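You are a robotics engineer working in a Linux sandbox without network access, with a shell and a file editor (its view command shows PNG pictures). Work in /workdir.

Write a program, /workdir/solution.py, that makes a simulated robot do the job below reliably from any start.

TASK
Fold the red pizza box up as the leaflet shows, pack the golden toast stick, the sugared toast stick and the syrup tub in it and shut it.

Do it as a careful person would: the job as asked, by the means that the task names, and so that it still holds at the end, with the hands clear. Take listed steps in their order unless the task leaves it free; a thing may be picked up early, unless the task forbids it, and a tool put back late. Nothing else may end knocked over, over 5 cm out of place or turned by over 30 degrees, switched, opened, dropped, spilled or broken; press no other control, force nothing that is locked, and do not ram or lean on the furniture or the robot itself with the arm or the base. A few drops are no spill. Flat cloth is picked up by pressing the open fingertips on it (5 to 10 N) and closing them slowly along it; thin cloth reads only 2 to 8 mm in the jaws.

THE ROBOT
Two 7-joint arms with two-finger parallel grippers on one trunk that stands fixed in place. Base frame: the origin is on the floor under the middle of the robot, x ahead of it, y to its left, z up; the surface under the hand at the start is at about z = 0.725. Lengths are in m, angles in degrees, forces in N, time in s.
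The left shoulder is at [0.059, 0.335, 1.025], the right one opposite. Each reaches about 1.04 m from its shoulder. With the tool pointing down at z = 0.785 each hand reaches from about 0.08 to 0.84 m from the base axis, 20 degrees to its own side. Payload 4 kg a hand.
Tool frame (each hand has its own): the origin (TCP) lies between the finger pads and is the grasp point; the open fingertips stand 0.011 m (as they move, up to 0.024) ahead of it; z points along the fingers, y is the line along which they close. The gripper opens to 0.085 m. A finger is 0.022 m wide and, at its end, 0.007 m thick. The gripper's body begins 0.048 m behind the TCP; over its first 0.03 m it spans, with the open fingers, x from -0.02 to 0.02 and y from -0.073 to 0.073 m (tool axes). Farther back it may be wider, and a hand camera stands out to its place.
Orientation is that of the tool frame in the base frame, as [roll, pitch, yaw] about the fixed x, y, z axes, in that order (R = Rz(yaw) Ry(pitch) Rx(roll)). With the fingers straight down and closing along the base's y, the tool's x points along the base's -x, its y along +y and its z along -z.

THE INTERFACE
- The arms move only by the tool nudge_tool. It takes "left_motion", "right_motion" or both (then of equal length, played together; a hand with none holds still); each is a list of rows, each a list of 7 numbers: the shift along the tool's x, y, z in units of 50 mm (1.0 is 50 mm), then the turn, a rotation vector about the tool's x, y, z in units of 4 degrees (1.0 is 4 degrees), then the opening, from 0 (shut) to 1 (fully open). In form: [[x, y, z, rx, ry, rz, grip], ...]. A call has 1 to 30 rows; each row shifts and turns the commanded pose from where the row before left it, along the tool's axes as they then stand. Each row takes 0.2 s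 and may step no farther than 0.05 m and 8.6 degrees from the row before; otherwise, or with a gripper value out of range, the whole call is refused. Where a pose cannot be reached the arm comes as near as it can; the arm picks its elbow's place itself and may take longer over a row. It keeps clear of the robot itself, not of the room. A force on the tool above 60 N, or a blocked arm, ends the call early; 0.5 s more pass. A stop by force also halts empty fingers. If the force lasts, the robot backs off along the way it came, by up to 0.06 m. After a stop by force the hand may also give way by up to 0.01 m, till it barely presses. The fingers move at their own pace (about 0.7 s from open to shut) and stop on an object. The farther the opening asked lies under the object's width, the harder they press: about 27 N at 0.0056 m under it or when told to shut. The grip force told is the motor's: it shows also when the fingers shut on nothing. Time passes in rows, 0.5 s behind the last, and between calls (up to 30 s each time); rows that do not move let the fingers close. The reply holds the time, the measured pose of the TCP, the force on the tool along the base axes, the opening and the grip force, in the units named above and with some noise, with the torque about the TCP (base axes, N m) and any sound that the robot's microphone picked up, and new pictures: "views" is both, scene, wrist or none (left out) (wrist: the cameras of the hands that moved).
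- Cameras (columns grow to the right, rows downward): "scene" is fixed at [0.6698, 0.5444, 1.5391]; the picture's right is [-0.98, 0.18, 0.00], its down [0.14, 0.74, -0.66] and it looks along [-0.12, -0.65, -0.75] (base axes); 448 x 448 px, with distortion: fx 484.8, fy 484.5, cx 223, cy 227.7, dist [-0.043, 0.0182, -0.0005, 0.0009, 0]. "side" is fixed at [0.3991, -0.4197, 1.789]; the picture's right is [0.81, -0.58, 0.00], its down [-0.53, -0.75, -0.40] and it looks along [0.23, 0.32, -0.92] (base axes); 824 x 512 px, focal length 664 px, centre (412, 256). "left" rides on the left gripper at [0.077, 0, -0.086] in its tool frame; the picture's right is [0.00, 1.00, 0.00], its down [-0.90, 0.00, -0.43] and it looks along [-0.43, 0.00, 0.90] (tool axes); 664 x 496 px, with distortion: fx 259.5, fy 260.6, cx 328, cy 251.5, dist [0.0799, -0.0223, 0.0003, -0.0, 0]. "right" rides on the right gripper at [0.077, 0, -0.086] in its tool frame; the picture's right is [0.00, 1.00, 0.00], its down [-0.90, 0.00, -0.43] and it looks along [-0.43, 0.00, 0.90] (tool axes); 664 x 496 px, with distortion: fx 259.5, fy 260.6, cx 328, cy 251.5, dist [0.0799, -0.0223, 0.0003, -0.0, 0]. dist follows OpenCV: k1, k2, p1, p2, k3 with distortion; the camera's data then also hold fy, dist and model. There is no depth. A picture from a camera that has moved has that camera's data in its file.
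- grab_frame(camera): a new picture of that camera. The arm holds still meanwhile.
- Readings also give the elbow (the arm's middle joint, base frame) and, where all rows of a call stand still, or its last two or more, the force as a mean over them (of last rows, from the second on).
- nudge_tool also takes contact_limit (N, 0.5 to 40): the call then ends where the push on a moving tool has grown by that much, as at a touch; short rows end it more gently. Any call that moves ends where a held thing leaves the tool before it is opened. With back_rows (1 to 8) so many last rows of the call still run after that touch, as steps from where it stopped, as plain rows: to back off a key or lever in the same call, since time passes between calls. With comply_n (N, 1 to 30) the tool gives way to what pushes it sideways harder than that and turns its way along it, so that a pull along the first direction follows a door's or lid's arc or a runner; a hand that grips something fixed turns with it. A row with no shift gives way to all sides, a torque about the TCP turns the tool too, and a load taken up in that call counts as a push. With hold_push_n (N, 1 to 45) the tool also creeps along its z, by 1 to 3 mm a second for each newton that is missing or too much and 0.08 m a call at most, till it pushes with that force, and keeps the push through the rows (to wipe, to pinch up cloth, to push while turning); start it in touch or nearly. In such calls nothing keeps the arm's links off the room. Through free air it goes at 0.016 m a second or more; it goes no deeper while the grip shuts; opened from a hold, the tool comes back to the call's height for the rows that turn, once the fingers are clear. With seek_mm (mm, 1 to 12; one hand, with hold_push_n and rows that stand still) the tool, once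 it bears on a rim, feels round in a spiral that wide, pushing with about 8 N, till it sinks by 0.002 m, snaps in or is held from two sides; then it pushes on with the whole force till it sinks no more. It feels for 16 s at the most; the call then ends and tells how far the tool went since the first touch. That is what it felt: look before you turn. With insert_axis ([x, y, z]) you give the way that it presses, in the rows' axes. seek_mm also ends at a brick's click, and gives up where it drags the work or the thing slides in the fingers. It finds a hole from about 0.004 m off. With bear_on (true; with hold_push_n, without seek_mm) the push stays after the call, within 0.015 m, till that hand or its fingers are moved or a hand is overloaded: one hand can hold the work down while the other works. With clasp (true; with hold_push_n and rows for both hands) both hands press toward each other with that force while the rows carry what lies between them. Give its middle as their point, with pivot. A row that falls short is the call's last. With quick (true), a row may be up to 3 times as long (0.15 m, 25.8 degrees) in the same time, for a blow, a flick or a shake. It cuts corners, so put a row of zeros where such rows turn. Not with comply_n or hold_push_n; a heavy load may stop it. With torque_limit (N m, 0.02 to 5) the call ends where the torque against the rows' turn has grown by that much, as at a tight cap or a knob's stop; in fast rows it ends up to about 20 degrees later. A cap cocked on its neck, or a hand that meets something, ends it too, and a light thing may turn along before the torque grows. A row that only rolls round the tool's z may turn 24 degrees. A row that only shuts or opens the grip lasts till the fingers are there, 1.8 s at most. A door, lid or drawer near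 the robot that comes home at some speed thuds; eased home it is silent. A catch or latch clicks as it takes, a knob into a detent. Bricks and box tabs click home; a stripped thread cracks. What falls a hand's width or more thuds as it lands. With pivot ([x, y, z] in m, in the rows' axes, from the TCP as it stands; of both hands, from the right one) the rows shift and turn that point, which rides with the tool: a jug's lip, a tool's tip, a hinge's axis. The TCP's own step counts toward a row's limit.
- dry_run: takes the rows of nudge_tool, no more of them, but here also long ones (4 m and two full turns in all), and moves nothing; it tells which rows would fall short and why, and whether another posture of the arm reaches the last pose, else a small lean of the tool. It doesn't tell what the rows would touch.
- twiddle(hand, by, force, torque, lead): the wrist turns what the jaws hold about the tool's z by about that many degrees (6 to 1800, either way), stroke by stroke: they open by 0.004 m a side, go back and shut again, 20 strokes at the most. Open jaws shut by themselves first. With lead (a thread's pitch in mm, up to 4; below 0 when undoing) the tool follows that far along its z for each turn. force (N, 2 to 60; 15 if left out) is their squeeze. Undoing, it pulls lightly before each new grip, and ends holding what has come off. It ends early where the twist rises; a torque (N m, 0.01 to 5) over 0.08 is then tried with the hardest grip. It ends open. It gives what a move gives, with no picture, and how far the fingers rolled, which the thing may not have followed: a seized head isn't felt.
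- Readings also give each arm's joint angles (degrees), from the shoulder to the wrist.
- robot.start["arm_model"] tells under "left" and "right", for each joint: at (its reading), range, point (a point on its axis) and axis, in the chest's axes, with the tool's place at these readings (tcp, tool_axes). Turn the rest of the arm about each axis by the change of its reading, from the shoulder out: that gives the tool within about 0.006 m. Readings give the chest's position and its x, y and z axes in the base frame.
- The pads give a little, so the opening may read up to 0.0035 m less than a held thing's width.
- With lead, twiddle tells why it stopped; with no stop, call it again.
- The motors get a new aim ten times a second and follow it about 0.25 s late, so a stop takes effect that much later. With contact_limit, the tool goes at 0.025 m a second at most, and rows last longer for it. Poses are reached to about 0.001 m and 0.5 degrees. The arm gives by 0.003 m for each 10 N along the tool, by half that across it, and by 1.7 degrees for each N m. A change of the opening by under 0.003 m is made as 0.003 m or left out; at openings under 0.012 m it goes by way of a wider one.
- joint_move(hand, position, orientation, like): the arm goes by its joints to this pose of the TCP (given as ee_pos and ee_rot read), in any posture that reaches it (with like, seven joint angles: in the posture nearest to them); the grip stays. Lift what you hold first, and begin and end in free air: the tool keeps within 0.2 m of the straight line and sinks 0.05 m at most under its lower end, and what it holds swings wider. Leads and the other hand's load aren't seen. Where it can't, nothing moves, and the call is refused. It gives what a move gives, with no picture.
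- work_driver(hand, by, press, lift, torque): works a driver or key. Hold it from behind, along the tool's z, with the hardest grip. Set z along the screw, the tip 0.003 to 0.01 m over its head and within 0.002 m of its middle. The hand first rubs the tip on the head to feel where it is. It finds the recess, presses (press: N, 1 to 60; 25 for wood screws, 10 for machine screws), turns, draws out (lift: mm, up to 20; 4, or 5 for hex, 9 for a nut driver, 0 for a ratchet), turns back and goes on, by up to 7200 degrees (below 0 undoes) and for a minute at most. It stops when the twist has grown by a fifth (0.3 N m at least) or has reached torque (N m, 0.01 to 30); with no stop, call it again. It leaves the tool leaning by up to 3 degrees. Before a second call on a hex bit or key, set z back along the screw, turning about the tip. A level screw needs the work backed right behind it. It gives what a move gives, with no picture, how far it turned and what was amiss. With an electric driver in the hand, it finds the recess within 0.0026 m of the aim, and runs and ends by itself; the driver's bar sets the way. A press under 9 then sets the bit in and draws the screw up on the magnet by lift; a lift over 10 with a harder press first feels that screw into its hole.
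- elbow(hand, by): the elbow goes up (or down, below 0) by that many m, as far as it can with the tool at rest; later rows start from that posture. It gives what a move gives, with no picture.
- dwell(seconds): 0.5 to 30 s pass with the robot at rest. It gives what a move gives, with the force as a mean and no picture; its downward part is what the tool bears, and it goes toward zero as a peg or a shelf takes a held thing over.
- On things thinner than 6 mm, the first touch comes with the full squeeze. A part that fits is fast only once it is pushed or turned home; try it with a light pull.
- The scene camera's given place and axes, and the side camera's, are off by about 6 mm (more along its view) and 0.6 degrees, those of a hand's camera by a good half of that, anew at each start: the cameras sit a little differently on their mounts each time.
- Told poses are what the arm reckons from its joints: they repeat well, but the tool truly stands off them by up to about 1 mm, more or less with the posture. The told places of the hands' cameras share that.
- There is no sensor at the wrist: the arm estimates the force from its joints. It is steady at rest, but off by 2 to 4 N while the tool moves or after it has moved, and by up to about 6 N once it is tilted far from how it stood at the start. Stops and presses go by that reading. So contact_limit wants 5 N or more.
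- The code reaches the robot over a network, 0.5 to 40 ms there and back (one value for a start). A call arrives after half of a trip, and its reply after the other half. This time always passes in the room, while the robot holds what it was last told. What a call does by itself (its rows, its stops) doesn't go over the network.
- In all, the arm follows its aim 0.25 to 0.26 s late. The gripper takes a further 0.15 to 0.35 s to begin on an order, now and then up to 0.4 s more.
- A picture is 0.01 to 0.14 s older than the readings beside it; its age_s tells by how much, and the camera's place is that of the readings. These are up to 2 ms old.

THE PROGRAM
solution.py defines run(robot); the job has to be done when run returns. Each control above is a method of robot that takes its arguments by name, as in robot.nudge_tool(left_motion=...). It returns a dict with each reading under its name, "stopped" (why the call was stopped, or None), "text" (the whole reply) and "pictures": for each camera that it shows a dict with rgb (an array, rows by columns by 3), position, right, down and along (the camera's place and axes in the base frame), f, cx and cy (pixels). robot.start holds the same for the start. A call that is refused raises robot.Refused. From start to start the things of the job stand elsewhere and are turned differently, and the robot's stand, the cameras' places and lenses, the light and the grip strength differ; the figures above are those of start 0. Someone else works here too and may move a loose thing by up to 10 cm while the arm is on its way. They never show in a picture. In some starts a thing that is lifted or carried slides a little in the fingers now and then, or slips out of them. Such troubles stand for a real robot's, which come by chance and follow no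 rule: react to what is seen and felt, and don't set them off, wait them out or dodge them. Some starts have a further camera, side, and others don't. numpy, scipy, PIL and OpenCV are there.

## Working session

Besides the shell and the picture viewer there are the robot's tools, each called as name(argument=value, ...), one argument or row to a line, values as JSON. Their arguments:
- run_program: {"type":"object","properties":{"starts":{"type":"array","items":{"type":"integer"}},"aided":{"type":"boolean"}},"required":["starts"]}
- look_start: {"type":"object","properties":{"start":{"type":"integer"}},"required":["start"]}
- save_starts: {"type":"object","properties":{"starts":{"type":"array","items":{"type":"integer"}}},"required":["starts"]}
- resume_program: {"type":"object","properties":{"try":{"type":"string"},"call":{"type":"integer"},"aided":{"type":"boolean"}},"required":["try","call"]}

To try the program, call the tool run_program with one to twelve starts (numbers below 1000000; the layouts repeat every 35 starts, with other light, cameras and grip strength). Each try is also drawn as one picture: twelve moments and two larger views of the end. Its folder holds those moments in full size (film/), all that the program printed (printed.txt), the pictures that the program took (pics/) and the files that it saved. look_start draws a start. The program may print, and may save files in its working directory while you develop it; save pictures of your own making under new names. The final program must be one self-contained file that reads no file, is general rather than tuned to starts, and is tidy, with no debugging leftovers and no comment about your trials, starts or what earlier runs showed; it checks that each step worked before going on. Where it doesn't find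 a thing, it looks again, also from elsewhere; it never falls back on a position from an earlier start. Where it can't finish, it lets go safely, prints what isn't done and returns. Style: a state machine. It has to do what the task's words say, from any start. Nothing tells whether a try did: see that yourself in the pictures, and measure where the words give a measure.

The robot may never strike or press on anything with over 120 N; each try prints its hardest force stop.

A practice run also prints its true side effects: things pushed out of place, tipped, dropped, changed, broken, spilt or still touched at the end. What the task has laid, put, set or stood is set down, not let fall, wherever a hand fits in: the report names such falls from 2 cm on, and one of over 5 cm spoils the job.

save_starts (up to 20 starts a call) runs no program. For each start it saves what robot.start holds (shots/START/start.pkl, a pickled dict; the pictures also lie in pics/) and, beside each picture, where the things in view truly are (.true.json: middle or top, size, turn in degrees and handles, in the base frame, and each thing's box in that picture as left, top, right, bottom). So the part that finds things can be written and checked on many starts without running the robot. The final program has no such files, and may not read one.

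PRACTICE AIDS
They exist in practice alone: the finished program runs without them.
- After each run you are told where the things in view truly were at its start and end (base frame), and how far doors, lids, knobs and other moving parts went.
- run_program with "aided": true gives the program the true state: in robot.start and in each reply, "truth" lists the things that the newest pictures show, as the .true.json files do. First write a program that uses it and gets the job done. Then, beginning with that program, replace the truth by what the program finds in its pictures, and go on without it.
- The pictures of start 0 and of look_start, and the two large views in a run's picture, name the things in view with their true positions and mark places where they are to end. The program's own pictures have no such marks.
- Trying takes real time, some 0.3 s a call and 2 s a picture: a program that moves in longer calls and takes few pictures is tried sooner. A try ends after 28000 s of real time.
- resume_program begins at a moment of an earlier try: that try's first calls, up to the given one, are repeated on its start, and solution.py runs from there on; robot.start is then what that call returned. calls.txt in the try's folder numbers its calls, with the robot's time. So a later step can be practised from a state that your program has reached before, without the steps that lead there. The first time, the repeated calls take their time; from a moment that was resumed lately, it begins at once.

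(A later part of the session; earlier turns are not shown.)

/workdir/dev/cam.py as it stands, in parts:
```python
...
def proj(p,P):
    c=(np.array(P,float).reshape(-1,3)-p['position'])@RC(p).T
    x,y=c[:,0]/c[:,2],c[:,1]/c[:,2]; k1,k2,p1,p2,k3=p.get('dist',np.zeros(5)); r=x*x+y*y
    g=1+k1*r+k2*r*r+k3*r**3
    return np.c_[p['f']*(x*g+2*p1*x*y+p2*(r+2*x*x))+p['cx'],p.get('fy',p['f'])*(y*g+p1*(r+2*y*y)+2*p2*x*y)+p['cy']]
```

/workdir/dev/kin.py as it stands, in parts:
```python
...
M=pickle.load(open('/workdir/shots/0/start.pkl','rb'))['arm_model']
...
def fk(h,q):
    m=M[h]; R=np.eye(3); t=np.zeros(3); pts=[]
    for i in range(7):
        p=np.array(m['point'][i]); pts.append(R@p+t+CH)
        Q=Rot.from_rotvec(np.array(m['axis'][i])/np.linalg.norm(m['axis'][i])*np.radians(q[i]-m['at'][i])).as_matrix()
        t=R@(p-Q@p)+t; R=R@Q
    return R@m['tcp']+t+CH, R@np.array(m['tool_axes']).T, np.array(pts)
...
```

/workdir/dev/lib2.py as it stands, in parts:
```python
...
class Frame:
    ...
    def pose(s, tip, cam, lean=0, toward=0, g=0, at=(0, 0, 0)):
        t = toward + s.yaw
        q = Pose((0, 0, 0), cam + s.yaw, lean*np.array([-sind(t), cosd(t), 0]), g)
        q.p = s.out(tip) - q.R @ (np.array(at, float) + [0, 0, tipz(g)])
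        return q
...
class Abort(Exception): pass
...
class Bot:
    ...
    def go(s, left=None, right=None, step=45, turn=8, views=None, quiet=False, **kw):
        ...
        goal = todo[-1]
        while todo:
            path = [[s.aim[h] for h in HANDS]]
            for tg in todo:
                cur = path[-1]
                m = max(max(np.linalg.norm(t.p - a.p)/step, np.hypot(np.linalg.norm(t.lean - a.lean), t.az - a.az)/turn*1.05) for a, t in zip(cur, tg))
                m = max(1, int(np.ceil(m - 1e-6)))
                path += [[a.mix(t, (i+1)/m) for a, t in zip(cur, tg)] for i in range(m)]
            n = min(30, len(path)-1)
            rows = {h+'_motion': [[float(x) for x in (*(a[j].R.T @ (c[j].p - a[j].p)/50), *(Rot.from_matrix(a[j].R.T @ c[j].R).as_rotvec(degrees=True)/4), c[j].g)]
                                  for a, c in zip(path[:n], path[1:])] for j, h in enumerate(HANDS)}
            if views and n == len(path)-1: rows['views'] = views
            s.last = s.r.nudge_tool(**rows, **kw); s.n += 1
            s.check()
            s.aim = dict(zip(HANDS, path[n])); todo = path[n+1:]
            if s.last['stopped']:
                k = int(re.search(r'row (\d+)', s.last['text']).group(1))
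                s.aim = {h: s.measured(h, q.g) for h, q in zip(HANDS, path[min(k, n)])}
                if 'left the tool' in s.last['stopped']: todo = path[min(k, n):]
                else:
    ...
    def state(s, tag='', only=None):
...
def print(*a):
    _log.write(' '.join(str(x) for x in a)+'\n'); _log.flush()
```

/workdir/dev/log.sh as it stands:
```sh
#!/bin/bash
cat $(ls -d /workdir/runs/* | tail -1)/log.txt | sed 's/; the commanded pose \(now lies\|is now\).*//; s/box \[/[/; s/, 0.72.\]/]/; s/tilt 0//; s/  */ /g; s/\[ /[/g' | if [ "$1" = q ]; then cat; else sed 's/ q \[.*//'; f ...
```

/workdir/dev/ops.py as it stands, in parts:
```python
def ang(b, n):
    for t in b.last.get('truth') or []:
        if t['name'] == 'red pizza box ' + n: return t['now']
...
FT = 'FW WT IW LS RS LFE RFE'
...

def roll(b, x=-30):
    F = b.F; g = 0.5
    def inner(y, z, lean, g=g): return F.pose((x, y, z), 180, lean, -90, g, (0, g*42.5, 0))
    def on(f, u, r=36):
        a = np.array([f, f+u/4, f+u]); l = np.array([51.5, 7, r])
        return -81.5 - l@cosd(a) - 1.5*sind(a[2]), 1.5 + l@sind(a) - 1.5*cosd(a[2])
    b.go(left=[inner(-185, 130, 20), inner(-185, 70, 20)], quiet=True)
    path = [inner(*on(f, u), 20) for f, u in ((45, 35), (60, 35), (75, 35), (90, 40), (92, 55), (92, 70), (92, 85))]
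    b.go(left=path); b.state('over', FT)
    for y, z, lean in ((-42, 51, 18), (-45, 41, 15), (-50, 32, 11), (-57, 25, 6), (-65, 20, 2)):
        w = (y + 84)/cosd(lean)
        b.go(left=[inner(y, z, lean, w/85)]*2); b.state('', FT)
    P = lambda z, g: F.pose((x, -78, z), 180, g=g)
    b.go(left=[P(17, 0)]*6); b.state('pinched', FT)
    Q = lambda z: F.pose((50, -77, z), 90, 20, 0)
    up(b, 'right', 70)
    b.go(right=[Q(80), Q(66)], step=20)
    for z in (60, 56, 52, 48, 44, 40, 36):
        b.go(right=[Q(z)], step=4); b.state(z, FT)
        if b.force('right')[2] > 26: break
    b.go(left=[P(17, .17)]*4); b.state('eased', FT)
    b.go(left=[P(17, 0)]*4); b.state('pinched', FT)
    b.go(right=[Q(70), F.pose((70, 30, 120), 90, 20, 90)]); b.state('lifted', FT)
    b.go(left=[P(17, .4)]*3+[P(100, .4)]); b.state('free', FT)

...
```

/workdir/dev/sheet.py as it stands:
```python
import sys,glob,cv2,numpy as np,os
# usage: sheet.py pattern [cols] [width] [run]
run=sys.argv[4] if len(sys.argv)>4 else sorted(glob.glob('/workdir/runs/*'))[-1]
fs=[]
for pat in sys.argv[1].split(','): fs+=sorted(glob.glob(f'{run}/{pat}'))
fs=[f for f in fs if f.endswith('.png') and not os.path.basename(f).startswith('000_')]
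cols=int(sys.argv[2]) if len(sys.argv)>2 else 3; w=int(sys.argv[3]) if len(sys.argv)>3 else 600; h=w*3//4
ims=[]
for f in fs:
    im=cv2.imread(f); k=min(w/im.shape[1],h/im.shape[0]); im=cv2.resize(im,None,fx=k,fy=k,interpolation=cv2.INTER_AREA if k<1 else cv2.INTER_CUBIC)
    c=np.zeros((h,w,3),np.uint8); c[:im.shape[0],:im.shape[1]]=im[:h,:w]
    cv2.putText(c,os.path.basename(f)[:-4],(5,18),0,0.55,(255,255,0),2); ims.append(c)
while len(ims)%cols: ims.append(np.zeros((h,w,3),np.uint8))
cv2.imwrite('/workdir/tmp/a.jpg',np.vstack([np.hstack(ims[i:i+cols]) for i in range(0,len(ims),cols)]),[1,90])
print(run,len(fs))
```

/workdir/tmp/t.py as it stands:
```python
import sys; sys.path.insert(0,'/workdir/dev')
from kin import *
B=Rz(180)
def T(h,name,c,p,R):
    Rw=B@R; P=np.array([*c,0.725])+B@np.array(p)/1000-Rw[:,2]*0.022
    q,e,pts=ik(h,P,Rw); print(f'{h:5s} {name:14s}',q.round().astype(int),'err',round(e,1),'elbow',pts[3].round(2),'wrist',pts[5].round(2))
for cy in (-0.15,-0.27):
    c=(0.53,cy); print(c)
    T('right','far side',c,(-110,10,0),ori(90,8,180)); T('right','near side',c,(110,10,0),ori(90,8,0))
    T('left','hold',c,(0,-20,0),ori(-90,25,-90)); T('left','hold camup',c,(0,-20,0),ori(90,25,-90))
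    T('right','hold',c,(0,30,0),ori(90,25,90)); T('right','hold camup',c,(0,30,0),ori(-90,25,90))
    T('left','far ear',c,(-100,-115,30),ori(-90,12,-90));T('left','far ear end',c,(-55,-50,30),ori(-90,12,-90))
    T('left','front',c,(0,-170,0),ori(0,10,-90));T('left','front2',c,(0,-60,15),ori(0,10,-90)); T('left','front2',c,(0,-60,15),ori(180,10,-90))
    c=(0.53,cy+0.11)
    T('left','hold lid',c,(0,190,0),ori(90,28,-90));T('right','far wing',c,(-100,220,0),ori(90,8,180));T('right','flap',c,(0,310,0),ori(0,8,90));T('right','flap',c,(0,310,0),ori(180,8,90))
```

```bash
cd /workdir; dev/log.sh
```

```text
 [0.526, -0.181] -177.0 RBE=92 LBE=85 BW=0 LS=82 RS=83 IW=22 RFE=89 WT=1 LFE=87 FW=38 L=-0
[1] r tip [0.6 29.4 7.2] err [1.2 -0.9 -18.6] 0.5 F [-2.1 1.8 0.7] w 0.0
[2] r tip [0. 30.1 6. ] err [0.1 0.1 10.1] 0.2 F [3. 2.4 19.8] w 0.0
[4] l tip [-30.6 -61.2 57.3] err [-0.6 -0.1 1.8] 0.3 F [-0.4 -2.4 5.8] w 43.2
 over [0.526, -0.181] -177.0 IW=61 WT=19 LFE=103 FW=92 LS=82 RS=83 RFE=105
[5] l tip [-30.8 -62.7 44.5] err [-0.8 0.4 0.3] 0.3 F [-1.9 -0.7 2.8] w 45.6
 [0.526, -0.181] -177.0 WT=17 IW=83 LFE=97 FW=91 LS=82 RS=83 RFE=98
[6] l tip [-30.3 -64.9 35.6] err [-0.2 -0.5 -0.2] 0.2 F [-2. 1. 3.8] w 41.3
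 [0.526, -0.181] -177.0 WT=17 IW=100 LFE=90 FW=90 RFE=90 LS=82 RS=83
[7] l tip [-30.4 -65.6 32.7] err [-0.3 1.4 4. ] 0.2 F [-2. 0.3 8. ] w 37.6
 [0.526, -0.181] -177.0 WT=16 IW=108 LFE=90 FW=89 RFE=90 LS=82 RS=83
[8] l tip [-30.5 -67. 31.4] err [-0.5 3.4 7.8] 0.4 F [0.6 0.7 14.2] w 34.4
 [0.526, -0.181] -177.0 WT=18 IW=111 LFE=90 FW=89 RFE=90 LS=83 RS=83
[9] l tip [-30.7 -69.2 28.7] err [-0.5 5. 9.1] 0.7 F [0.1 2.2 14.8] w 30.4
 [0.526, -0.181] -177.0 WT=24 LFE=90 IW=114 FW=89 RFE=90 LS=84 RS=84
[10] l tip [-30.7 -73.8 21.9] err [-0.6 4.1 4.9] 0.4 F [-1.6 3.3 9.5] w 21.2
 pinched [0.526, -0.18] -177.0 LFE=90 WT=40 IW=118 FW=90 RFE=90 LS=86 RS=86
[12] r tip [45.4 -67.1 74. ] err [-4.4 10.4 7.9] 3.0 F [-3.5 19.4 11.1] w 0.0
[13] r tip [45.4 -67.6 68.6] err [-4.2 10. 8.5] 3.3 F [-2.4 20.4 12.5] w 0.0
 60 [0.523, -0.175, 0.73] -178.0 tilt 3 LFE=90 IW=119 WT=60 FW=90 RFE=90 RS=88 LS=88
[14] r tip [46.1 -67.5 64.4] err [-3.6 10.1 8.3] 3.2 F [-2.3 19.7 12.6] w 0.0
 56 [0.523, -0.175, 0.73] -178.0 tilt 2 LFE=90 IW=119 WT=60 FW=90 RFE=90 RS=88 LS=88
[15] r tip [45.6 -67.7 61. ] err [-4. 10. 8.9] 3.3 F [-2. 19.6 13. ] w 0.0
 52 [0.524, -0.175, 0.73] -178.0 tilt 2 LFE=90 IW=119 WT=60 FW=90 RFE=90 RS=88 LS=88
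[16] r tip [46.3 -67.9 56.5] err [-3.3 9.7 8.4] 3.4 F [-1.7 18.8 12.5] w 0.0
 48 [0.524, -0.175, 0.73] -178.0 tilt 2 LFE=90 IW=119 WT=60 FW=90 RFE=90 RS=88 LS=88
[17] r tip [46.5 -67.7 52.2] err [-3.1 9.9 8.1] 3.4 F [-0.9 19.3 11.8] w 0.0
 44 [0.524, -0.175, 0.73] -178.0 tilt 2 LFE=90 IW=119 WT=61 FW=90 RFE=90 RS=88 LS=88
[18] r tip [46.3 -68. 48.6] err [-3.2 9.7 8.5] 3.5 F [-1.4 19.7 11.6] w 0.0
 40 [0.525, -0.175, 0.73] -178.0 tilt 2 LFE=90 IW=119 WT=61 FW=90 RFE=90 RS=88 LS=88
[19] r tip [46.4 -67.6 44.8] err [-3.1 10.1 8.6] 3.5 F [-1.8 19.8 11.9] w 0.0
 36 [0.525, -0.175] -178.0 tilt 2 LFE=90 IW=119 WT=61 FW=90 RFE=90 RS=88 LS=88
[20] l tip [-30.2 -87.7 9.9] err [-0.2 -10.4 -7.1] 2.4 F [2.6 -17. 0.2] w 15.2
 eased [0.524, -0.169] -178.0 LFE=90 IW=118 FW=90 WT=53 RFE=90 RS=88 LS=88
[21] l tip [-30.8 -87.1 10.1] err [-0.7 -9.8 -6.9] 2.3 F [3.5 -18.3 0.4] w 9.2
 pinched [0.524, -0.172, 0.73] -178.0 tilt 2 LFE=90 IW=120 FW=90 WT=59 RFE=90 RS=88 LS=88
[22] r tip [70.4 30.8 120.8] err [0.4 0.8 0.8] 0.2 F [-0.9 0.2 0.1] w 0.0
 lifted [0.525, -0.182, 0.732] -177.0 tilt 1 LFE=90 IW=120 FW=90 WT=60 RFE=90 LS=88 RS=88
[23] l tip [-29.9 -77.9 100.1] err [0.1 0.2 0.1] 0.2 F [-1.2 -1.5 1.7] w 34.8
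 free [0.527, -0.164, 0.785] -177.0 tilt 13 LFE=89 IW=96 WT=42 FW=86 RS=87 RFE=89 LS=87
[24] r tip [-0.5 231. 150.4] err [-0.5 0.9 0.4] 0.1 F [-0.3 1.3 -0.5] w 0.0
 [0.528, -0.163, 0.783] -178.0 tilt 13 WT=42 IW=96 FW=86 RFE=89 LS=87 RS=87 L=2 RBE=91 LLW=0 LF=0 RLW=0
 !! ['stopped in row 11 (left hand): the arm was blocked
[38.9, 80.1, -51.4, 36.9, 40.3, 48.2, 114.5] [-8.3, 51.1, -7.7, 62.0, 6.6, 67.2, 4.2]
ABORT
```

```bash
cd /workdir; cat dev/kin.py; grep -E '^\[(10|12|13|20)\]' runs/032_start26/log.txt | sed 's/err.*q/q/'; grep -E '^\[(9|11|12|18)\]' runs/031_start26/log.txt | sed 's/err.*q/q/'; python dev/sheet.py 'film/0[3-8]*' 3 500
```

```text
import numpy as np, pickle
from scipy.spatial.transform import Rotation as Rot
from scipy.optimize import least_squares
M=pickle.load(open('/workdir/shots/0/start.pkl','rb'))['arm_model']
CH=np.array([0,0,1.0248])
def Rz(a): return Rot.from_euler('z', a, degrees=True).as_matrix()
def Ry(a): return Rot.from_euler('y', a, degrees=True).as_matrix()
DOWN=np.diag([-1.,1,-1])
def ori(cam, lean=0, toward=0): return Rz(toward) @ Ry(lean) @ Rz(-toward) @ Rz(cam - 180) @ DOWN
def fk(h,q):
    m=M[h]; R=np.eye(3); t=np.zeros(3); pts=[]
    for i in range(7):
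        p=np.array(m['point'][i]); pts.append(R@p+t+CH)
        Q=Rot.from_rotvec(np.array(m['axis'][i])/np.linalg.norm(m['axis'][i])*np.radians(q[i]-m['at'][i])).as_matrix()
        t=R@(p-Q@p)+t; R=R@Q
    return R@m['tcp']+t+CH, R@np.array(m['tool_axes']).T, np.array(pts)
def ik(h,p,R,q3=-30,q0=None):
    lo,hi=np.array(M[h]['range']).T
    best=None
    for s7 in (-120,0,120):
        x0=np.array([0,50,q3,80,10,60,s7],float) if q0 is None else np.array(q0,float)
        def res(q):
            a,A,_=fk(h,q); return np.r_[(a-p)*1000,Rot.from_matrix(A@R.T).as_rotvec()*300,(q[2]-q3)*0.02]
        r=least_squares(res,np.clip(x0,lo+1,hi-1),bounds=(lo,hi),max_nfev=60)
        if best is None or r.cost<best.cost: best=r
        if r.cost<0.3: break
    return best.x,np.linalg.norm(best.fun[:6]),fk(h,best.x)[2]
[10] l tip [-30.7 -73.8  21.9] q [38, 63, -7, 53, 7, 64, -48]
[12] r tip [ 45.4 -67.1  74. ] q [51, 32, 24, 122, -19, 10, -103]
[13] r tip [ 45.4 -67.6  68.6] q [50, 32, 23, 123, -20, 8, -103]
[20] l tip [-30.2 -87.7   9.9] q [36, 62, -8, 59, 7, 58, -46]
[9] l tip [-20.6 -72.4  29.9] q [39, 61, -8, 56, 7, 63, -49]
[11] r tip [ 42.6 -76.2  67.2] q [-8, 43, -18, 110, -43, 35, -55]
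[12] r tip [ 42.1 -75.7  62.2] q [-9, 44, -19, 110, -43, 33, -54]
[18] r tip [ 39.5 -74.2  54.6] q [-10, 44, -21, 112, -45, 29, -51]
/workdir/runs/032_start26 6
```

View /workdir/tmp/a.jpg

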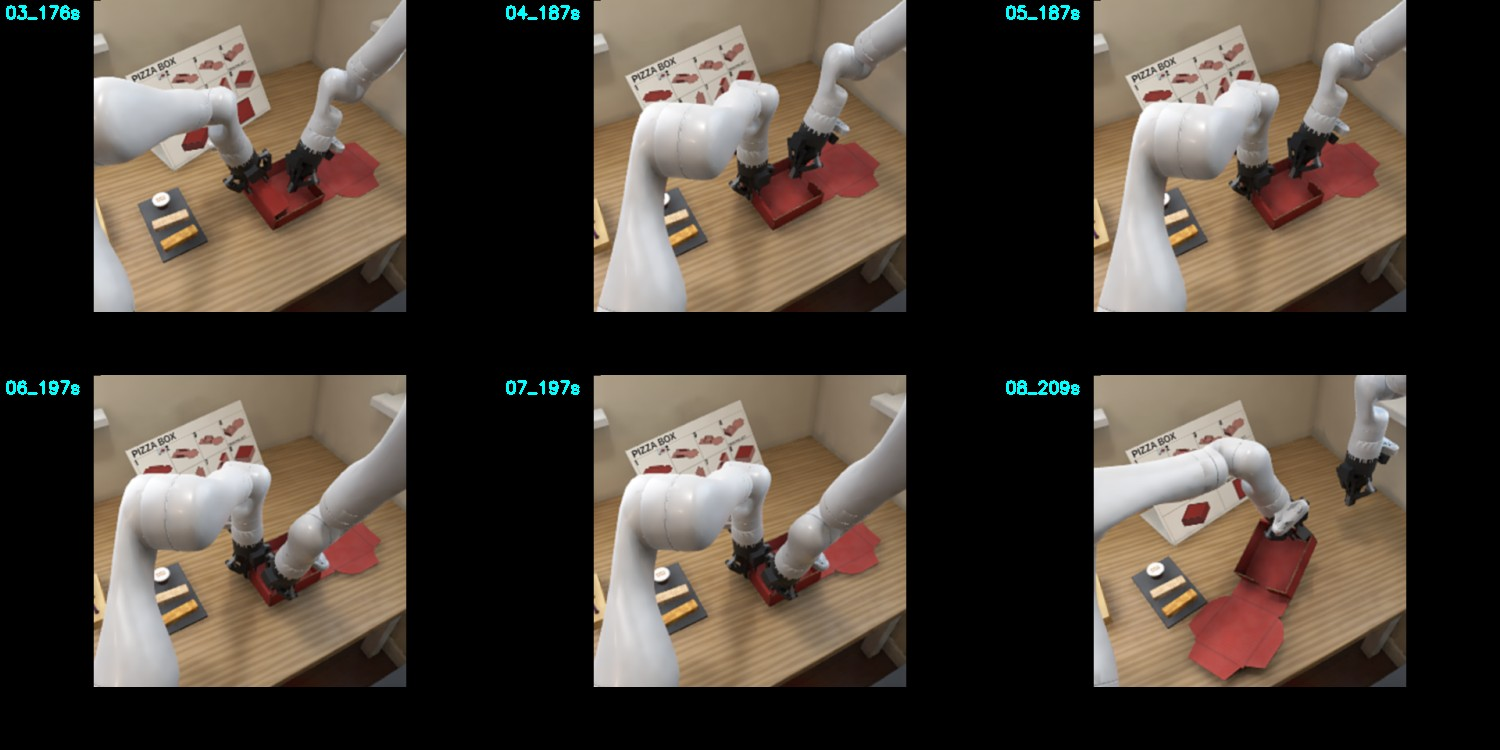

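```bash
cd /workdir; cat > dev/clear.py <<'EOF'
import numpy as np, sys
sys.path.insert(0,'/workdir/dev')
from kin import *
np.set_printoptions(precision=3,suppress=True,linewidth=150)
def skel(h,q):
    p,R,P=fk(h,q)
    return [P[1],P[3],P[5],p-R[:,2]*0.06,p],P
def segd(a,b,c,d):
    t=np.linspace(0,1,41); A=a+t[:,None]*(b-a); B=c+t[:,None]*(d-c)
    D=np.linalg.norm(A[:,None]-B[None],axis=2); i,j=np.unravel_index(D.argmin(),D.shape); return D[i,j],t[i],t[j],B[j]-A[i]
def report(ql,qr):
    L,PL=skel('left',ql); Rr,PR=skel('right',qr)
    print(np.array(L)); print(np.array(Rr))
    for i,a in enumerate(['upper','fore','hand']):
        for j,c in enumerate(['upper','fore','hand']):
            d,s,t,v=segd(L[i],L[i+1],Rr[j],Rr[j+1])
            if d<0.2: print(a,c,round(d,3),s,t,v/d)
if __name__=='__main__':
    report([36,62,-8,59,7,58,-46],[50,32,23,123,-20,8,-103])
    report([39,61,-8,56,7,63,-49],[-10,44,-21,112,-45,29,-51])
EOF
python dev/clear.py; python -c "
import pickle;M=pickle.load(open('/workdir/shots/0/start.pkl','rb'))['arm_model'];print(M['right'])"
```

```text
[[ 0.063  0.334  1.025]
 [ 0.363  0.116  1.223]
 [ 0.554 -0.077  1.064]
 [ 0.556 -0.085  0.815]
 [ 0.556 -0.086  0.755]]
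[[ 0.064 -0.333  1.025]
 [ 0.209 -0.161  1.38 ]
 [ 0.359 -0.134  1.105]
 [ 0.45  -0.124  0.873]
 [ 0.471 -0.121  0.817]]
fore fore 0.179 0.675 1.0 [-0.742 -0.667 -0.06 ]
fore hand 0.17 0.8250000000000001 0.30000000000000004 [-0.79  -0.515 -0.332]
hand hand 0.113 0.775 1.0 [-0.932 -0.361  0.017]
[[ 0.063  0.334  1.025]
 [ 0.349  0.103  1.23 ]
 [ 0.539 -0.106  1.09 ]
 [ 0.537 -0.109  0.84 ]
 [ 0.537 -0.11   0.78 ]]
[[ 0.059 -0.335  1.025]
 [ 0.345 -0.386  1.329]
 [ 0.475 -0.297  1.057]
 [ 0.48  -0.155  0.852]
 [ 0.482 -0.12   0.803]]
fore hand 0.186 1.0 0.325 [-0.331 -0.778 -0.533]
hand hand 0.073 0.9500000000000001 1.0 [-0.782 -0.623 -0.011]
{'at': [-8.48, 34.21, -45.12, 85.23, 24.95, 70.83, 140.15], 'range': [[-175.0, 175.0], [-126.0, 126.0], [-175.0, 175.0], [2.0, 145.0], [-175.0, 175.0], [-117.0, 117.0], [-175.0, 175.0]], 'point': [[0.06, -0.33, -0.1284], [0.0592, -0.3353, 0.0], [0.1752, -0.3591, 0.174], [0.2892, -0.3715, 0.3505], [0.4374, -0.2403, 0.285], [0.5141, -0.1759, 0.2504], [0.5143, -0.1757, 0.0829]], 'axis': [[0.0, 0.0, 1.0], [0.1475, 0.9891, 0.0], [-0.556, 0.0829, -0.827], [-0.4756, 0.7843, 0.3984], [-0.7255, -0.6058, 0.3266], [-0.641, 0.7675, -0.0004], [-0.0017, -0.0009, 1.0]], 'slides': [False, False, False, False, False, False, False], 'tcp': [0.5145, -0.1755, -0.0591], 'tool_axes': [[-1.0, -0.0003, -0.0017], [-0.0003, 1.0, 0.0009], [0.0017, 0.0009, -1.0]]}
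```

```bash
cd /workdir; python -c "
import cv2
im=cv2.imread('runs/032_start26/film/06_197s.png'); print(im.shape)
h,w=im.shape[:2]
cv2.imwrite('tmp/a.jpg',cv2.resize(im[int(h*.15):int(h*.85),int(w*.1):int(w*.9)],None,fx=1000/w/.8,fy=1000/w/.8,interpolation=cv2.INTER_CUBIC))"; cat runs/032_start26/calls.txt | sed -n 82,98p | tr '\n' ';'
```

```text
(400, 640, 3)
82 182.5 s nudge_tool;83 185.0 s nudge_tool;84 186.7 s nudge_tool;85 188.9 s nudge_tool;86 189.8 s nudge_tool;87 190.5 s nudge_tool;88 191.2 s nudge_tool;89 191.9 s nudge_tool;90 192.6 s nudge_tool;91 193.3 s nudge_tool;92 194.0 s nudge_tool;93 195.5 s nudge_tool;94 197.2 s nudge_tool;95 199.6 s nudge_tool;96 201.7 s nudge_tool;97 203.3 s nudge_tool;98 203.4 s grab_frame;
```

View /workdir/tmp/a.jpg

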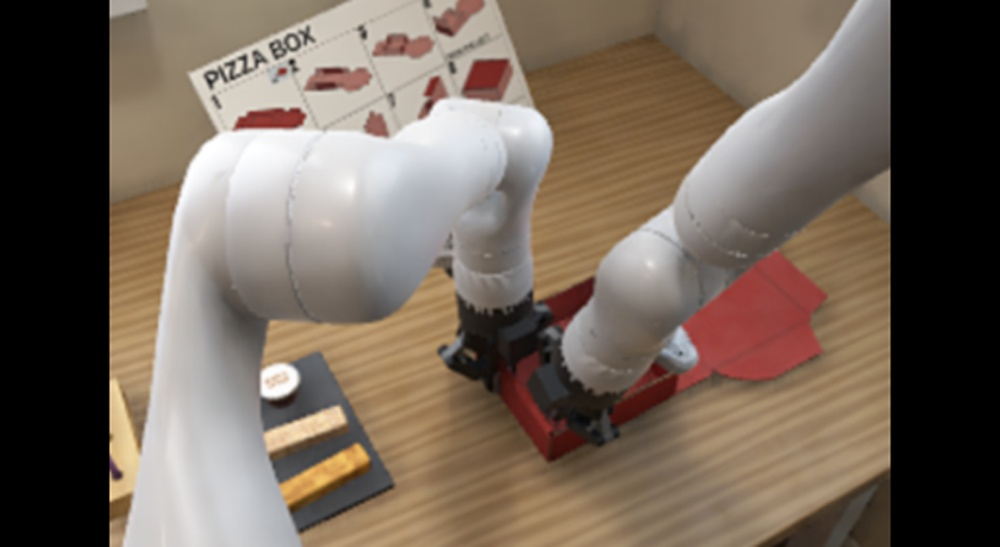

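```bash
cd /workdir; python -c "
import cv2,numpy as np
def crop(f,x0,y0,w,h,k):
    im=cv2.imread(f)[y0:y0+h,x0:x0+w]; im=(255*(im/255.)**0.6).astype(np.uint8); return cv2.resize(im,(int(w*k),int(h*k)),interpolation=cv2.INTER_CUBIC)
a=crop('runs/031_start26/film/09_198s.png',270,110,220,160,3.2)
b=crop('shots/0/pics/000_scene.png',160,0,220,160,3.2)
c=crop('shots/0/pics/000_scene.png',228,170,220,160,3.2)
d=crop('runs/032_start26/film/04_187s.png',270,110,220,160,3.2)
cv2.imwrite('tmp/a.jpg',np.vstack([np.hstack([a,d]),np.hstack([b,c])]))"
```

```text
(no output)
```

View /workdir/tmp/a.jpg

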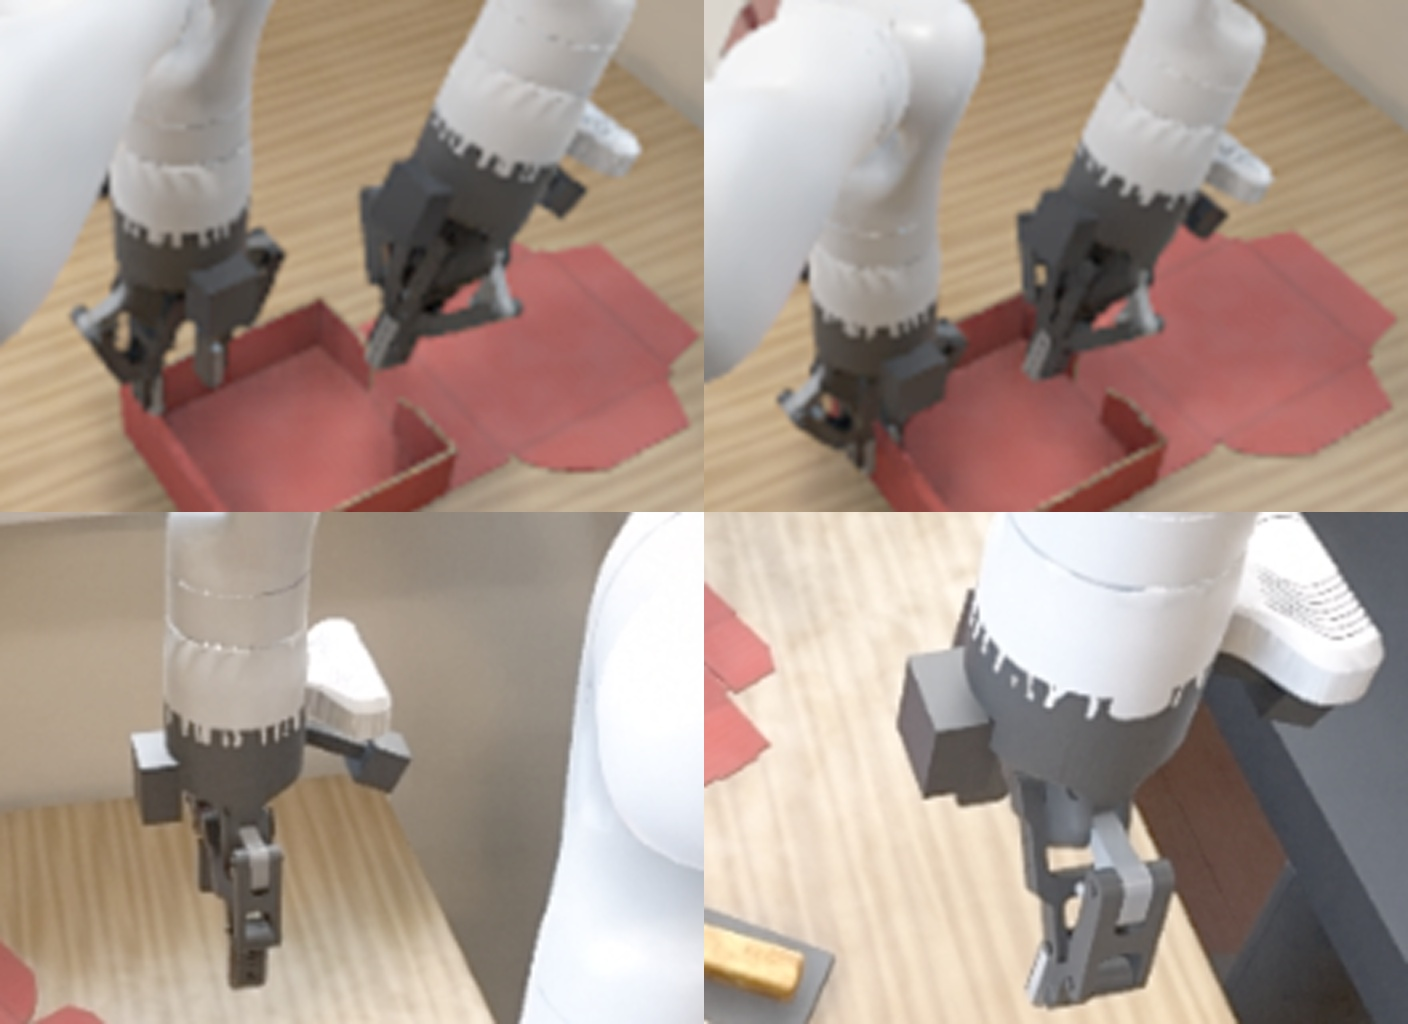

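```bash
cd /workdir; cat dev/cam.py; cat > dev/hand.py <<'EOF'
import numpy as np, itertools
def tipz(g): return 24.2 - 57 + np.sqrt(57**2 - (g*42.5 - 6)**2)
def boxes(g):
    w=g*42.5; t=tipz(g); k=58+15*g
    B=[(-11,11,w,w+7,t-12,t),(-11,11,w,w+14,t-40,t-12),(-19,19,w+3,w+24,t-55,t-36),(-19,19,10,(w+24+k)/2,-45,t-50),(-19,19,10,k,-72,-42)]
    B+= [(a,b,-d,-c,e,f) for a,b,c,d,e,f in B]
    B+=[(-20,20,-38,38,-80,-48),(-40,40,-40,40,-260,-80),(-50,50,-50,50,-350,-260),(-62,-35,-25,25,-125,-80),(60,100,-20,20,-118,-82),(35,90,-46,46,-150,-122)]
    return B
def cloud(g,step=6):
    P=[]
    for a,b,c,d,e,f in boxes(g):
        ax=[np.linspace(u,v,max(2,int((v-u)/step)+2)) for u,v in((a,b),(c,d),(e,f))]
        G=np.array(list(itertools.product(*ax)))
        on=(G[:,0]==a)|(G[:,0]==b)|(G[:,1]==c)|(G[:,1]==d)|(G[:,2]==e)|(G[:,2]==f)
        G=G[on]
        if (a,b,c,d) in((-40,40,-40,40),(-50,50,-50,50)): G[:,:2]*=(b/np.maximum(np.hypot(G[:,0],G[:,1]),b))[:,None]
        P.append(G)
    return np.vstack(P)
if __name__=='__main__':
    import pickle,cv2,sys; sys.path.insert(0,'/workdir/dev')
    from cam import proj
    from scipy.spatial.transform import Rotation as Rot
    out=[]
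    for n,camn in ((0,'scene'),(3,'scene'),(0,'side'),(7,'scene')):
        S=pickle.load(open(f'/workdir/shots/{n}/start.pkl','rb')); pic=S['pictures'][camn]; k=4
        im=cv2.resize((255*(pic['rgb'][:,:,::-1]/255.)**.6).astype(np.uint8),None,fx=k,fy=k,interpolation=cv2.INTER_CUBIC)
        h='right'; R=Rot.from_euler('xyz',S[h+'_ee_rot'],degrees=True).as_matrix(); p=np.array(S[h+'_ee_pos'])
        for a,b,c,d,e,f in boxes(1):
            V=np.array(list(itertools.product((a,b),(c,d),(e,f))))/1000@R.T+p; U=(proj(pic,V)+.5)*k
            for i in range(8):
                for j in (1,2,4):
                    if not i&j: cv2.line(im,tuple(U[i].astype(int)),tuple(U[i|j].astype(int)),(0,255,0),1)
        c=(proj(pic,(p-R[:,2]*.07)[None])[0]*k).astype(int); im=cv2.copyMakeBorder(im,400,400,400,400,0)
        out.append(im[c[1]+100:c[1]+700,c[0]+100:c[0]+700])
    cv2.imwrite('/workdir/tmp/a.jpg',np.vstack([np.hstack(out[:2]),np.hstack(out[2:])]))
EOF
python dev/hand.py
```

```text
import numpy as np, cv2, pickle
def K(p): return np.array([[p['f'],0,p['cx']],[0,p.get('fy',p['f']),p['cy']],[0,0,1.]])
def RC(p): return np.array([p['right'],p['down'],p['along']],float)
def ray(p,uv):
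    uv=np.array(uv,float).reshape(-1,1,2)
    n=cv2.undistortPoints(uv,K(p),np.array(p.get('dist',np.zeros(5)),float)).reshape(-1,2)
    return np.c_[n,np.ones(len(n))]@RC(p)
def onz(p,uv,z):
    d=ray(p,uv); o=np.array(p['position']); return o+d*((z-o[2])/d[:,2])[:,None]
def proj(p,P):
    c=(np.array(P,float).reshape(-1,3)-p['position'])@RC(p).T
    x,y=c[:,0]/c[:,2],c[:,1]/c[:,2]; k1,k2,p1,p2,k3=p.get('dist',np.zeros(5)); r=x*x+y*y
    g=1+k1*r+k2*r*r+k3*r**3
    return np.c_[p['f']*(x*g+2*p1*x*y+p2*(r+2*x*x))+p['cx'],p.get('fy',p['f'])*(y*g+p1*(r+2*y*y)+2*p2*x*y)+p['cy']]
```

View /workdir/tmp/a.jpg

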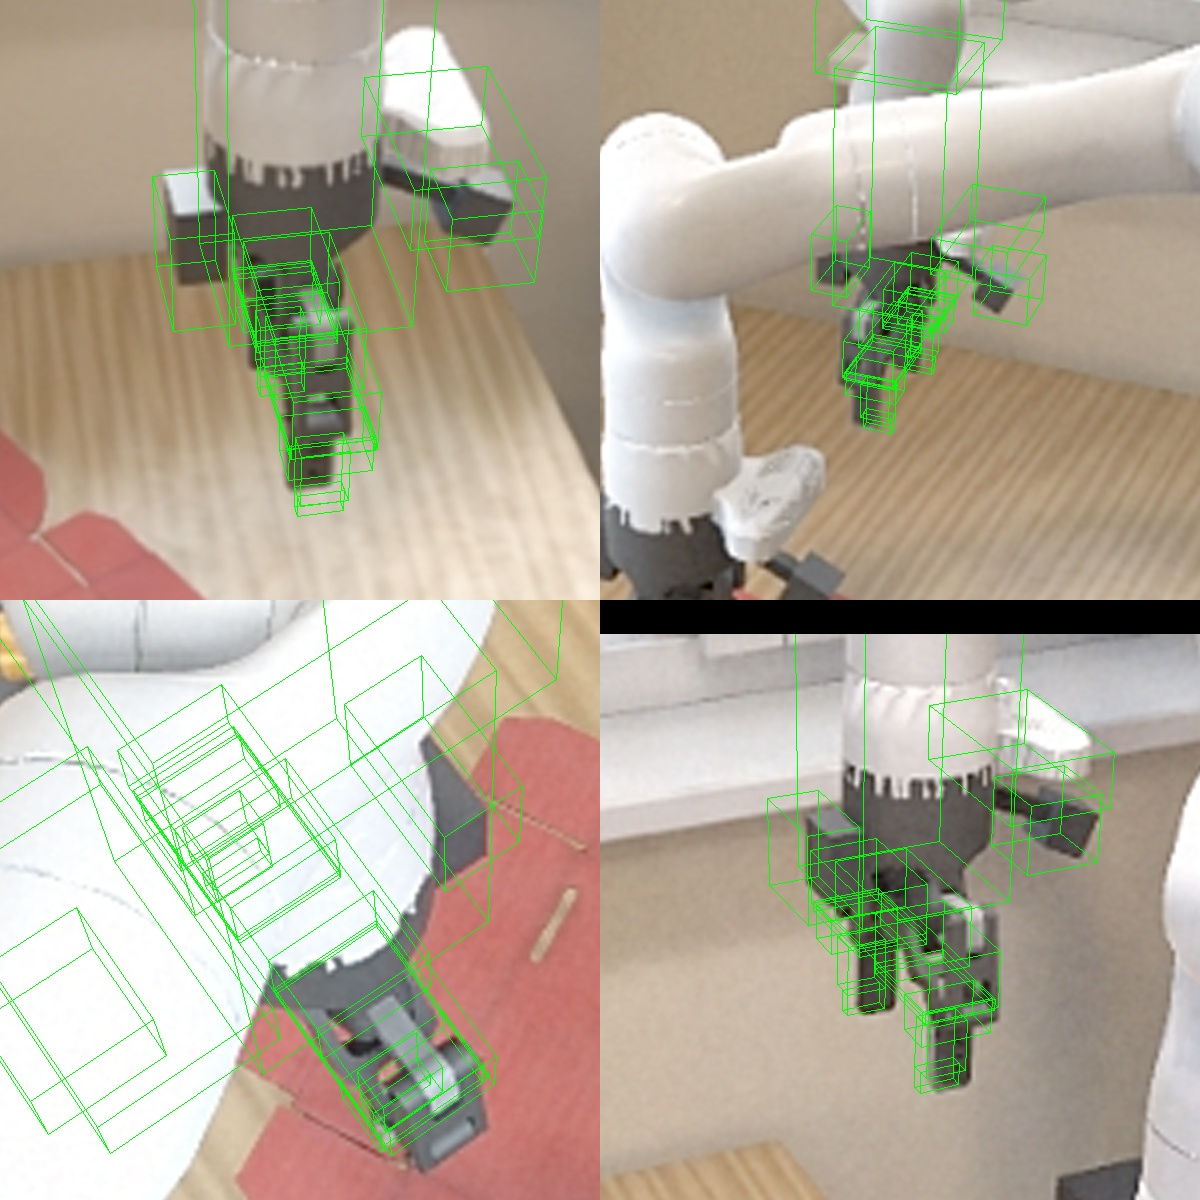

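```bash
cd /workdir; python - <<'EOF'
s=open('dev/hand.py').read()
s=s.replace("k=58+15*g","k=63+10*g").replace("(35,90,-46,46,-150,-122)","(35,85,-46,46,-165,-128)").replace("(-62,-35,-25,25,-125,-80)","(-60,-35,-23,23,-125,-85)")
open('dev/hand.py','w').write(s)
body=s[s.index("def boxes"):s.index("if __name__")]
open('dev/gap.py','w').write("import itertools\nfrom scipy.spatial import cKDTree\n"+body+'''
_C = {}
def _cl(g):
    g = round(g*10)/10
    if g not in _C: P = cloud(g, 7); _C[g] = (P, cKDTree(P))
    return _C[g]
def gap(a, b):
    if np.linalg.norm(a.p - b.p) > 330: return 99, None, None
    A, T = _cl(a.g); B, _ = _cl(b.g)
    d, i = T.query((B @ b.R.T + b.p - a.p) @ a.R, distance_upper_bound=60); j = d.argmin()
    return (round(d[j]), A[i[j]].round(), B[j].round()) if np.isfinite(d[j]) else (60, None, None)
''')
s=open('dev/lib2.py').read()
s=s.replace("""            n = min(30, len(path)-1)
""","""            n = min(30, len(path)-1)
            gp = min((gap(*path[i]) for i in sorted({*range(1, n+1, 3), n})), key=lambda v: v[0])
            if gp[0] < 18: print('   GAP', s.n+1, *gp)
""")
open('dev/lib2.py','w').write(s)
EOF
cat > dev/mk.sh <<'EOF'
#!/bin/bash
cd /workdir; cat dev/lib2.py dev/gap.py dev/ops.py dev/$1.py > solution.py
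EOF
chmod +x dev/mk.sh; cd tmp; cat ../dev/lib2.py ../dev/gap.py > t.py; cat >> t.py <<'EOF'
import builtins; print=builtins.print
F=Frame(520,-180,180)
print('031',gap(F.pose((-20,-78,22),180), F.pose((42,-77,58),90,35,90)))
print('032',gap(F.pose((-30,-78,17),180), F.pose((50,-77,66),90,20,0)))
for x in(-30,-42):
  for g in (0,.2):
    L=F.pose((x,-78,17),180,g=g)
    print(x,g,[(c,l,t,gap(L,F.pose((58,-78,57),c,l,t))[0]) for c,l,t in((90,20,0),(0,20,0),(0,25,45),(45,25,45),(90,30,45),(90,30,90),(45,30,45),(0,30,60),(0,30,90))])
EOF
python t.py
```

```text
031 (1, array([-26.,  31., -87.]), array([-19., -36., -54.]))
032 (2, array([-60., -16., -98.]), array([-19., -44., -39.]))
-30 0 [(90, 20, 0, 3), (0, 20, 0, 17), (0, 25, 45, 12), (45, 25, 45, 13), (90, 30, 45, 1), (90, 30, 90, 1), (45, 30, 45, 19), (0, 30, 60, 12), (0, 30, 90, 5)]
-30 0.2 [(90, 20, 0, 3), (0, 20, 0, 16), (0, 25, 45, 11), (45, 25, 45, 14), (90, 30, 45, 1), (90, 30, 90, 1), (45, 30, 45, 19), (0, 30, 60, 12), (0, 30, 90, 4)]
-42 0 [(90, 20, 0, 4), (0, 20, 0, 25), (0, 25, 45, 19), (45, 25, 45, 21), (90, 30, 45, 5), (90, 30, 90, 2), (45, 30, 45, 26), (0, 30, 60, 16), (0, 30, 90, 11)]
-42 0.2 [(90, 20, 0, 4), (0, 20, 0, 25), (0, 25, 45, 19), (45, 25, 45, 21), (90, 30, 45, 5), (90, 30, 90, 2), (45, 30, 45, 26), (0, 30, 60, 16), (0, 30, 90, 11)]
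```

```bash
cd /workdir; python - <<'EOF'
s=open('dev/ops.py').read()
s=s.replace("Q = lambda z: F.pose((50, -77, z), 90, 20, 0)","Q = lambda z, y=-77: F.pose((58, y, z), 45, 30, 45, at=(11, 0, 0))")
s=s.replace("b.go(right=[Q(80), Q(66)], step=20)","b.go(right=[Q(80, 0), Q(80), Q(66)], step=30)")
s=s.replace("b.go(right=[Q(70), F.pose((70, 30, 120), 90, 20, 90)])","b.go(right=[Q(70), Q(100, 30)])")
s=s.replace("def roll(b, x=-30)","def roll(b, x=-42)")
s=s.replace("    b.go(left=[P(17, .4)]*3+[P(100, .4)]); b.state('free', FT)","    if ang(b, 'wall top') < 72: raise Abort()\n    b.go(left=[P(17, .4)]*3+[P(100, .4)]); b.state('free', FT)")
open('dev/ops.py','w').write(s)
EOF
dev/mk.sh e8
```

```text
(no output)
```

resume_program(
  try="runs/029_start26",
  call=73,
  aided=true,
)

```text
start 26: the program ran to its end; ended at 198 s after 22 calls; force stops 0; side effects: toast box front is still touched; toast box inner is still touched; picture: runs/033_start26/film.png
truly, at the start (base frame, m): red pizza box middle [0.563, -0.149, 0.726], turned -177.0 degrees; golden toast stick middle [0.529, 0.118, 0.743], turned -84.0 degrees; red pizza box inside top [0.563, -0.151, 0.728], turned -177.0 degrees; sugared toast stick middle [0.589, 0.12, 0.743], turned -93.0 degrees; syrup tub middle [0.654, 0.122, 0.747], turned -88.0 degrees; purple straw middle [0.62, 0.3, 0.8], turned 0.0 degrees; yellow straw middle [0.67, 0.3, 0.8], turned 0.0 degrees; red pizza box back wall middle [0.567, -0.257, 0.726], turned to -0.0 degrees (shut 90.0, open 0.0); red pizza box left back ear middle [0.669, -0.252, 0.726], turned to 0.0 degrees (shut 90.0, open 0.0); green straw middle [0.72, 0.3, 0.8], turned 0.0 degrees; red pizza box lid middle [0.572, -0.358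, 0.726], turned to 0.0 degrees (shut 90.0, open 0.0); red pizza box right back ear middle [0.465, -0.261, 0.726], turned to 0.0 degrees (shut 90.0, open 0.0); purple straw cap middle [0.605, 0.37, 0.735], turned -90.0 degrees; straw holder middle [0.67, 0.3, 0.741], turned 0.0 degrees; red pizza box left lid wing middle [0.664, -0.358, 0.726], turned to 0.0 degrees (shut 90.0, open 0.0); red pizza box left side middle [0.665, -0.145, 0.726], turned to -0.0 degrees (shut 90.0, open 0.0)
truly, at the end (base frame, m): red pizza box middle [0.526, -0.182, 0.727], turned -177.0 degrees; golden toast stick middle [0.529, 0.118, 0.743], turned -84.0 degrees; red pizza box inside top [0.526, -0.184, 0.728], turned -177.0 degrees; sugared toast stick middle [0.589, 0.12, 0.743], turned -93.0 degrees; syrup tub middle [0.654, 0.122, 0.747], turned -88.0 degrees; red pizza box inner wall middle [0.521, -0.107, 0.756], turned to 119.9 degrees (shut 90.0, open 0.0); red pizza box front wall middle [0.521, -0.101, 0.752], turned to 90.5 degrees (shut 90.0, open 0.0); red pizza box wall top middle [0.521, -0.104, 0.779], turned to 59.6 degrees (shut 90.0, open 0.0); red pizza box left side middle [0.603, -0.178, 0.752], turned to 87.9 degrees (shut 90.0, open 0.0); red pizza box right front ear middle [0.473, -0.107, 0.753], turned to 90.0 degrees (shut 90.0, open 0.0); red pizza box right side middle [0.448, -0.187, 0.752], turned to 87.9 degrees (shut 90.0, open 0.0); red pizza box right back ear middle [0.481, -0.263, 0.753], turned to 91.1 degrees (shut 90.0, open 0.0); red pizza box left back ear middle [0.579, -0.26, 0.753], turned to 84.8 degrees (shut 90.0, open 0.0); red pizza box back wall middle [0.532, -0.289, 0.727], turned to -0.2 degrees (shut 90.0, open 0.0); red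 pizza box right lid wing middle [0.446, -0.4, 0.727], turned to 0.0 degrees (shut 90.0, open 0.0); red pizza box lid middle [0.538, -0.391, 0.727], turned to 0.1 degrees (shut 90.0, open 0.0)
truly, parts that move: red pizza box back wall turns from 90 (shut) to 0 (open) degrees: -0 at the start, -0.7 to 0.3 on the way, -0.2 at the end; red pizza box left back ear turns from 90 (shut) to 0 (open) degrees: 0 at the start, 0 to 85 on the way, 84.8 at the end; red pizza box lid turns from 90 (shut) to 0 (open) degrees: 0 at the start, -0.3 to 0.1 on the way, 0.1 at the end; red pizza box right back ear turns from 90 (shut) to 0 (open) degrees: 0 at the start, 0 to 91.5 on the way, 91.1 at the end; red pizza box left lid wing turns from 90 (shut) to 0 (open) degrees: 0 at the start, 0 to 0 on the way, 0 at the end; red pizza box left side turns from 90 (shut) to 0 (open) degrees: -0 at the start, -0 to 88 on the way, 87.9 at the end; red pizza box right side turns from 90 (shut) to 0 (open) degrees: 83.2 at the start, 82.8 to 88 on the way, 87.9 at the end; red pizza box inner wall turns from 90 (shut) to 0 (open) degrees: 22.1 at the start, 22.1 to 122.6 on the way, 119.9 at the end
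```

```bash
cd /workdir; dev/log.sh | tail -n +14
```

```text
[9] l tip [-42.9 -69.4 27.8] err [-0.7 5. 8.2] 0.6 F [-0.1 1. 12.7] w 29.6
 [0.526, -0.181] -177.0 LFE=90 WT=24 IW=116 FW=90 LS=85 RS=85 RFE=90
[10] l tip [-43. -75.2 21.3] err [-0.8 2.8 4.3] 0.5 F [-0.8 0.3 8. ] w 18.4
 pinched [0.526, -0.181] -177.0 LFE=90 WT=40 IW=122 FW=90 LS=87 RS=87 RFE=90
 GAP 12 12 [-60. 23. -98.] [-19. -44. -26.]
[12] r tip [51.2 -83.7 71.5] err [-0.2 -0. 0. ] 0.4 F [0.3 1.3 0.8] w 0.0
 GAP 13 13 [-60. 23. -85.] [-19. -44. -26.]
[13] r tip [51.3 -83.6 65.8] err [-0.1 0.2 0.3] 0.3 F [0.1 0.7 1.1] w 0.0
 60 [0.526, -0.182] -177.0 LFE=90 IW=120 WT=59 FW=90 RFE=90 LS=88 RS=88
 GAP 14 16 [-60. 23. -85.] [-19. -44. -32.]
[14] r tip [50.7 -83.5 62.3] err [-0.7 0.2 0.8] 0.4 F [0.6 0.6 2.7] w 0.0
 56 [0.526, -0.182] -177.0 LFE=90 IW=120 WT=59 FW=90 RFE=90 LS=88 RS=88
[15] r tip [50.7 -84.1 61.6] err [-0.6 -0.3 4.1] 0.4 F [1.4 1.4 8.9] w 0.0
 52 [0.526, -0.182] -177.0 LFE=90 IW=120 WT=60 FW=90 RFE=90 LS=88 RS=88
[16] r tip [50.7 -84.2 60.9] err [-0.5 -0.4 7.3] 0.6 F [2.2 1.9 18.4] w 0.0
 48 [0.526, -0.182] -177.0 LFE=90 IW=120 WT=60 FW=90 RFE=90 LS=88 RS=88
[17] r tip [50.2 -86.8 59.5] err [-0.9 -2.9 9.9] 0.8 F [3.1 -0.1 22.8] w 0.0
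 44 [0.526, -0.182] -177.0 LFE=90 IW=119 WT=60 FW=90 RFE=90 LS=88 RS=88
[18] r tip [49.9 -89.5 57.1] err [-1.2 -5.5 11.4] 1.1 F [1.5 -3.6 23.3] w 0.0
 40 [0.526, -0.182] -177.0 LFE=90 IW=119 WT=60 FW=90 RFE=90 LS=88 RS=88
[19] r tip [49.8 -89.7 56.6] err [-1.2 -5.7 14.9] 1.3 F [2.1 -3.7 30.1] w 0.0
 36 [0.526, -0.182] -177.0 LFE=90 IW=119 WT=60 FW=90 RFE=90 LS=88 RS=88
[20] l tip [-43.1 -77.9 16.8] err [-1. 0.1 -0.2] 0.1 F [-1.3 -0. 1.1] w 14.9
 eased [0.535, -0.185] -171.0 LFE=90 IW=119 WT=56 FW=90 RFE=90 LS=88 RS=88
[21] l tip [-42.8 -78.5 16.6] err [-0.8 -0.4 -0.4] 0.8 F [-2.5 -1.9 2.4] w 11.2
 pinched [0.535, -0.185] -171.0 LFE=90 IW=120 FW=90 WT=59 RFE=90 LS=88 RS=88
 GAP 22 12 [-60. 23. -85.] [-19. -44. -26.]
[22] r tip [51.1 23.4 105.6] err [-0.2 0.1 0.1] 0.1 F [0.7 1.6 -0.7] w 0.0
 lifted [0.526, -0.182] -177.0 LFE=90 IW=120 FW=90 WT=60 LS=88 RFE=90 RS=88
ABORT
```

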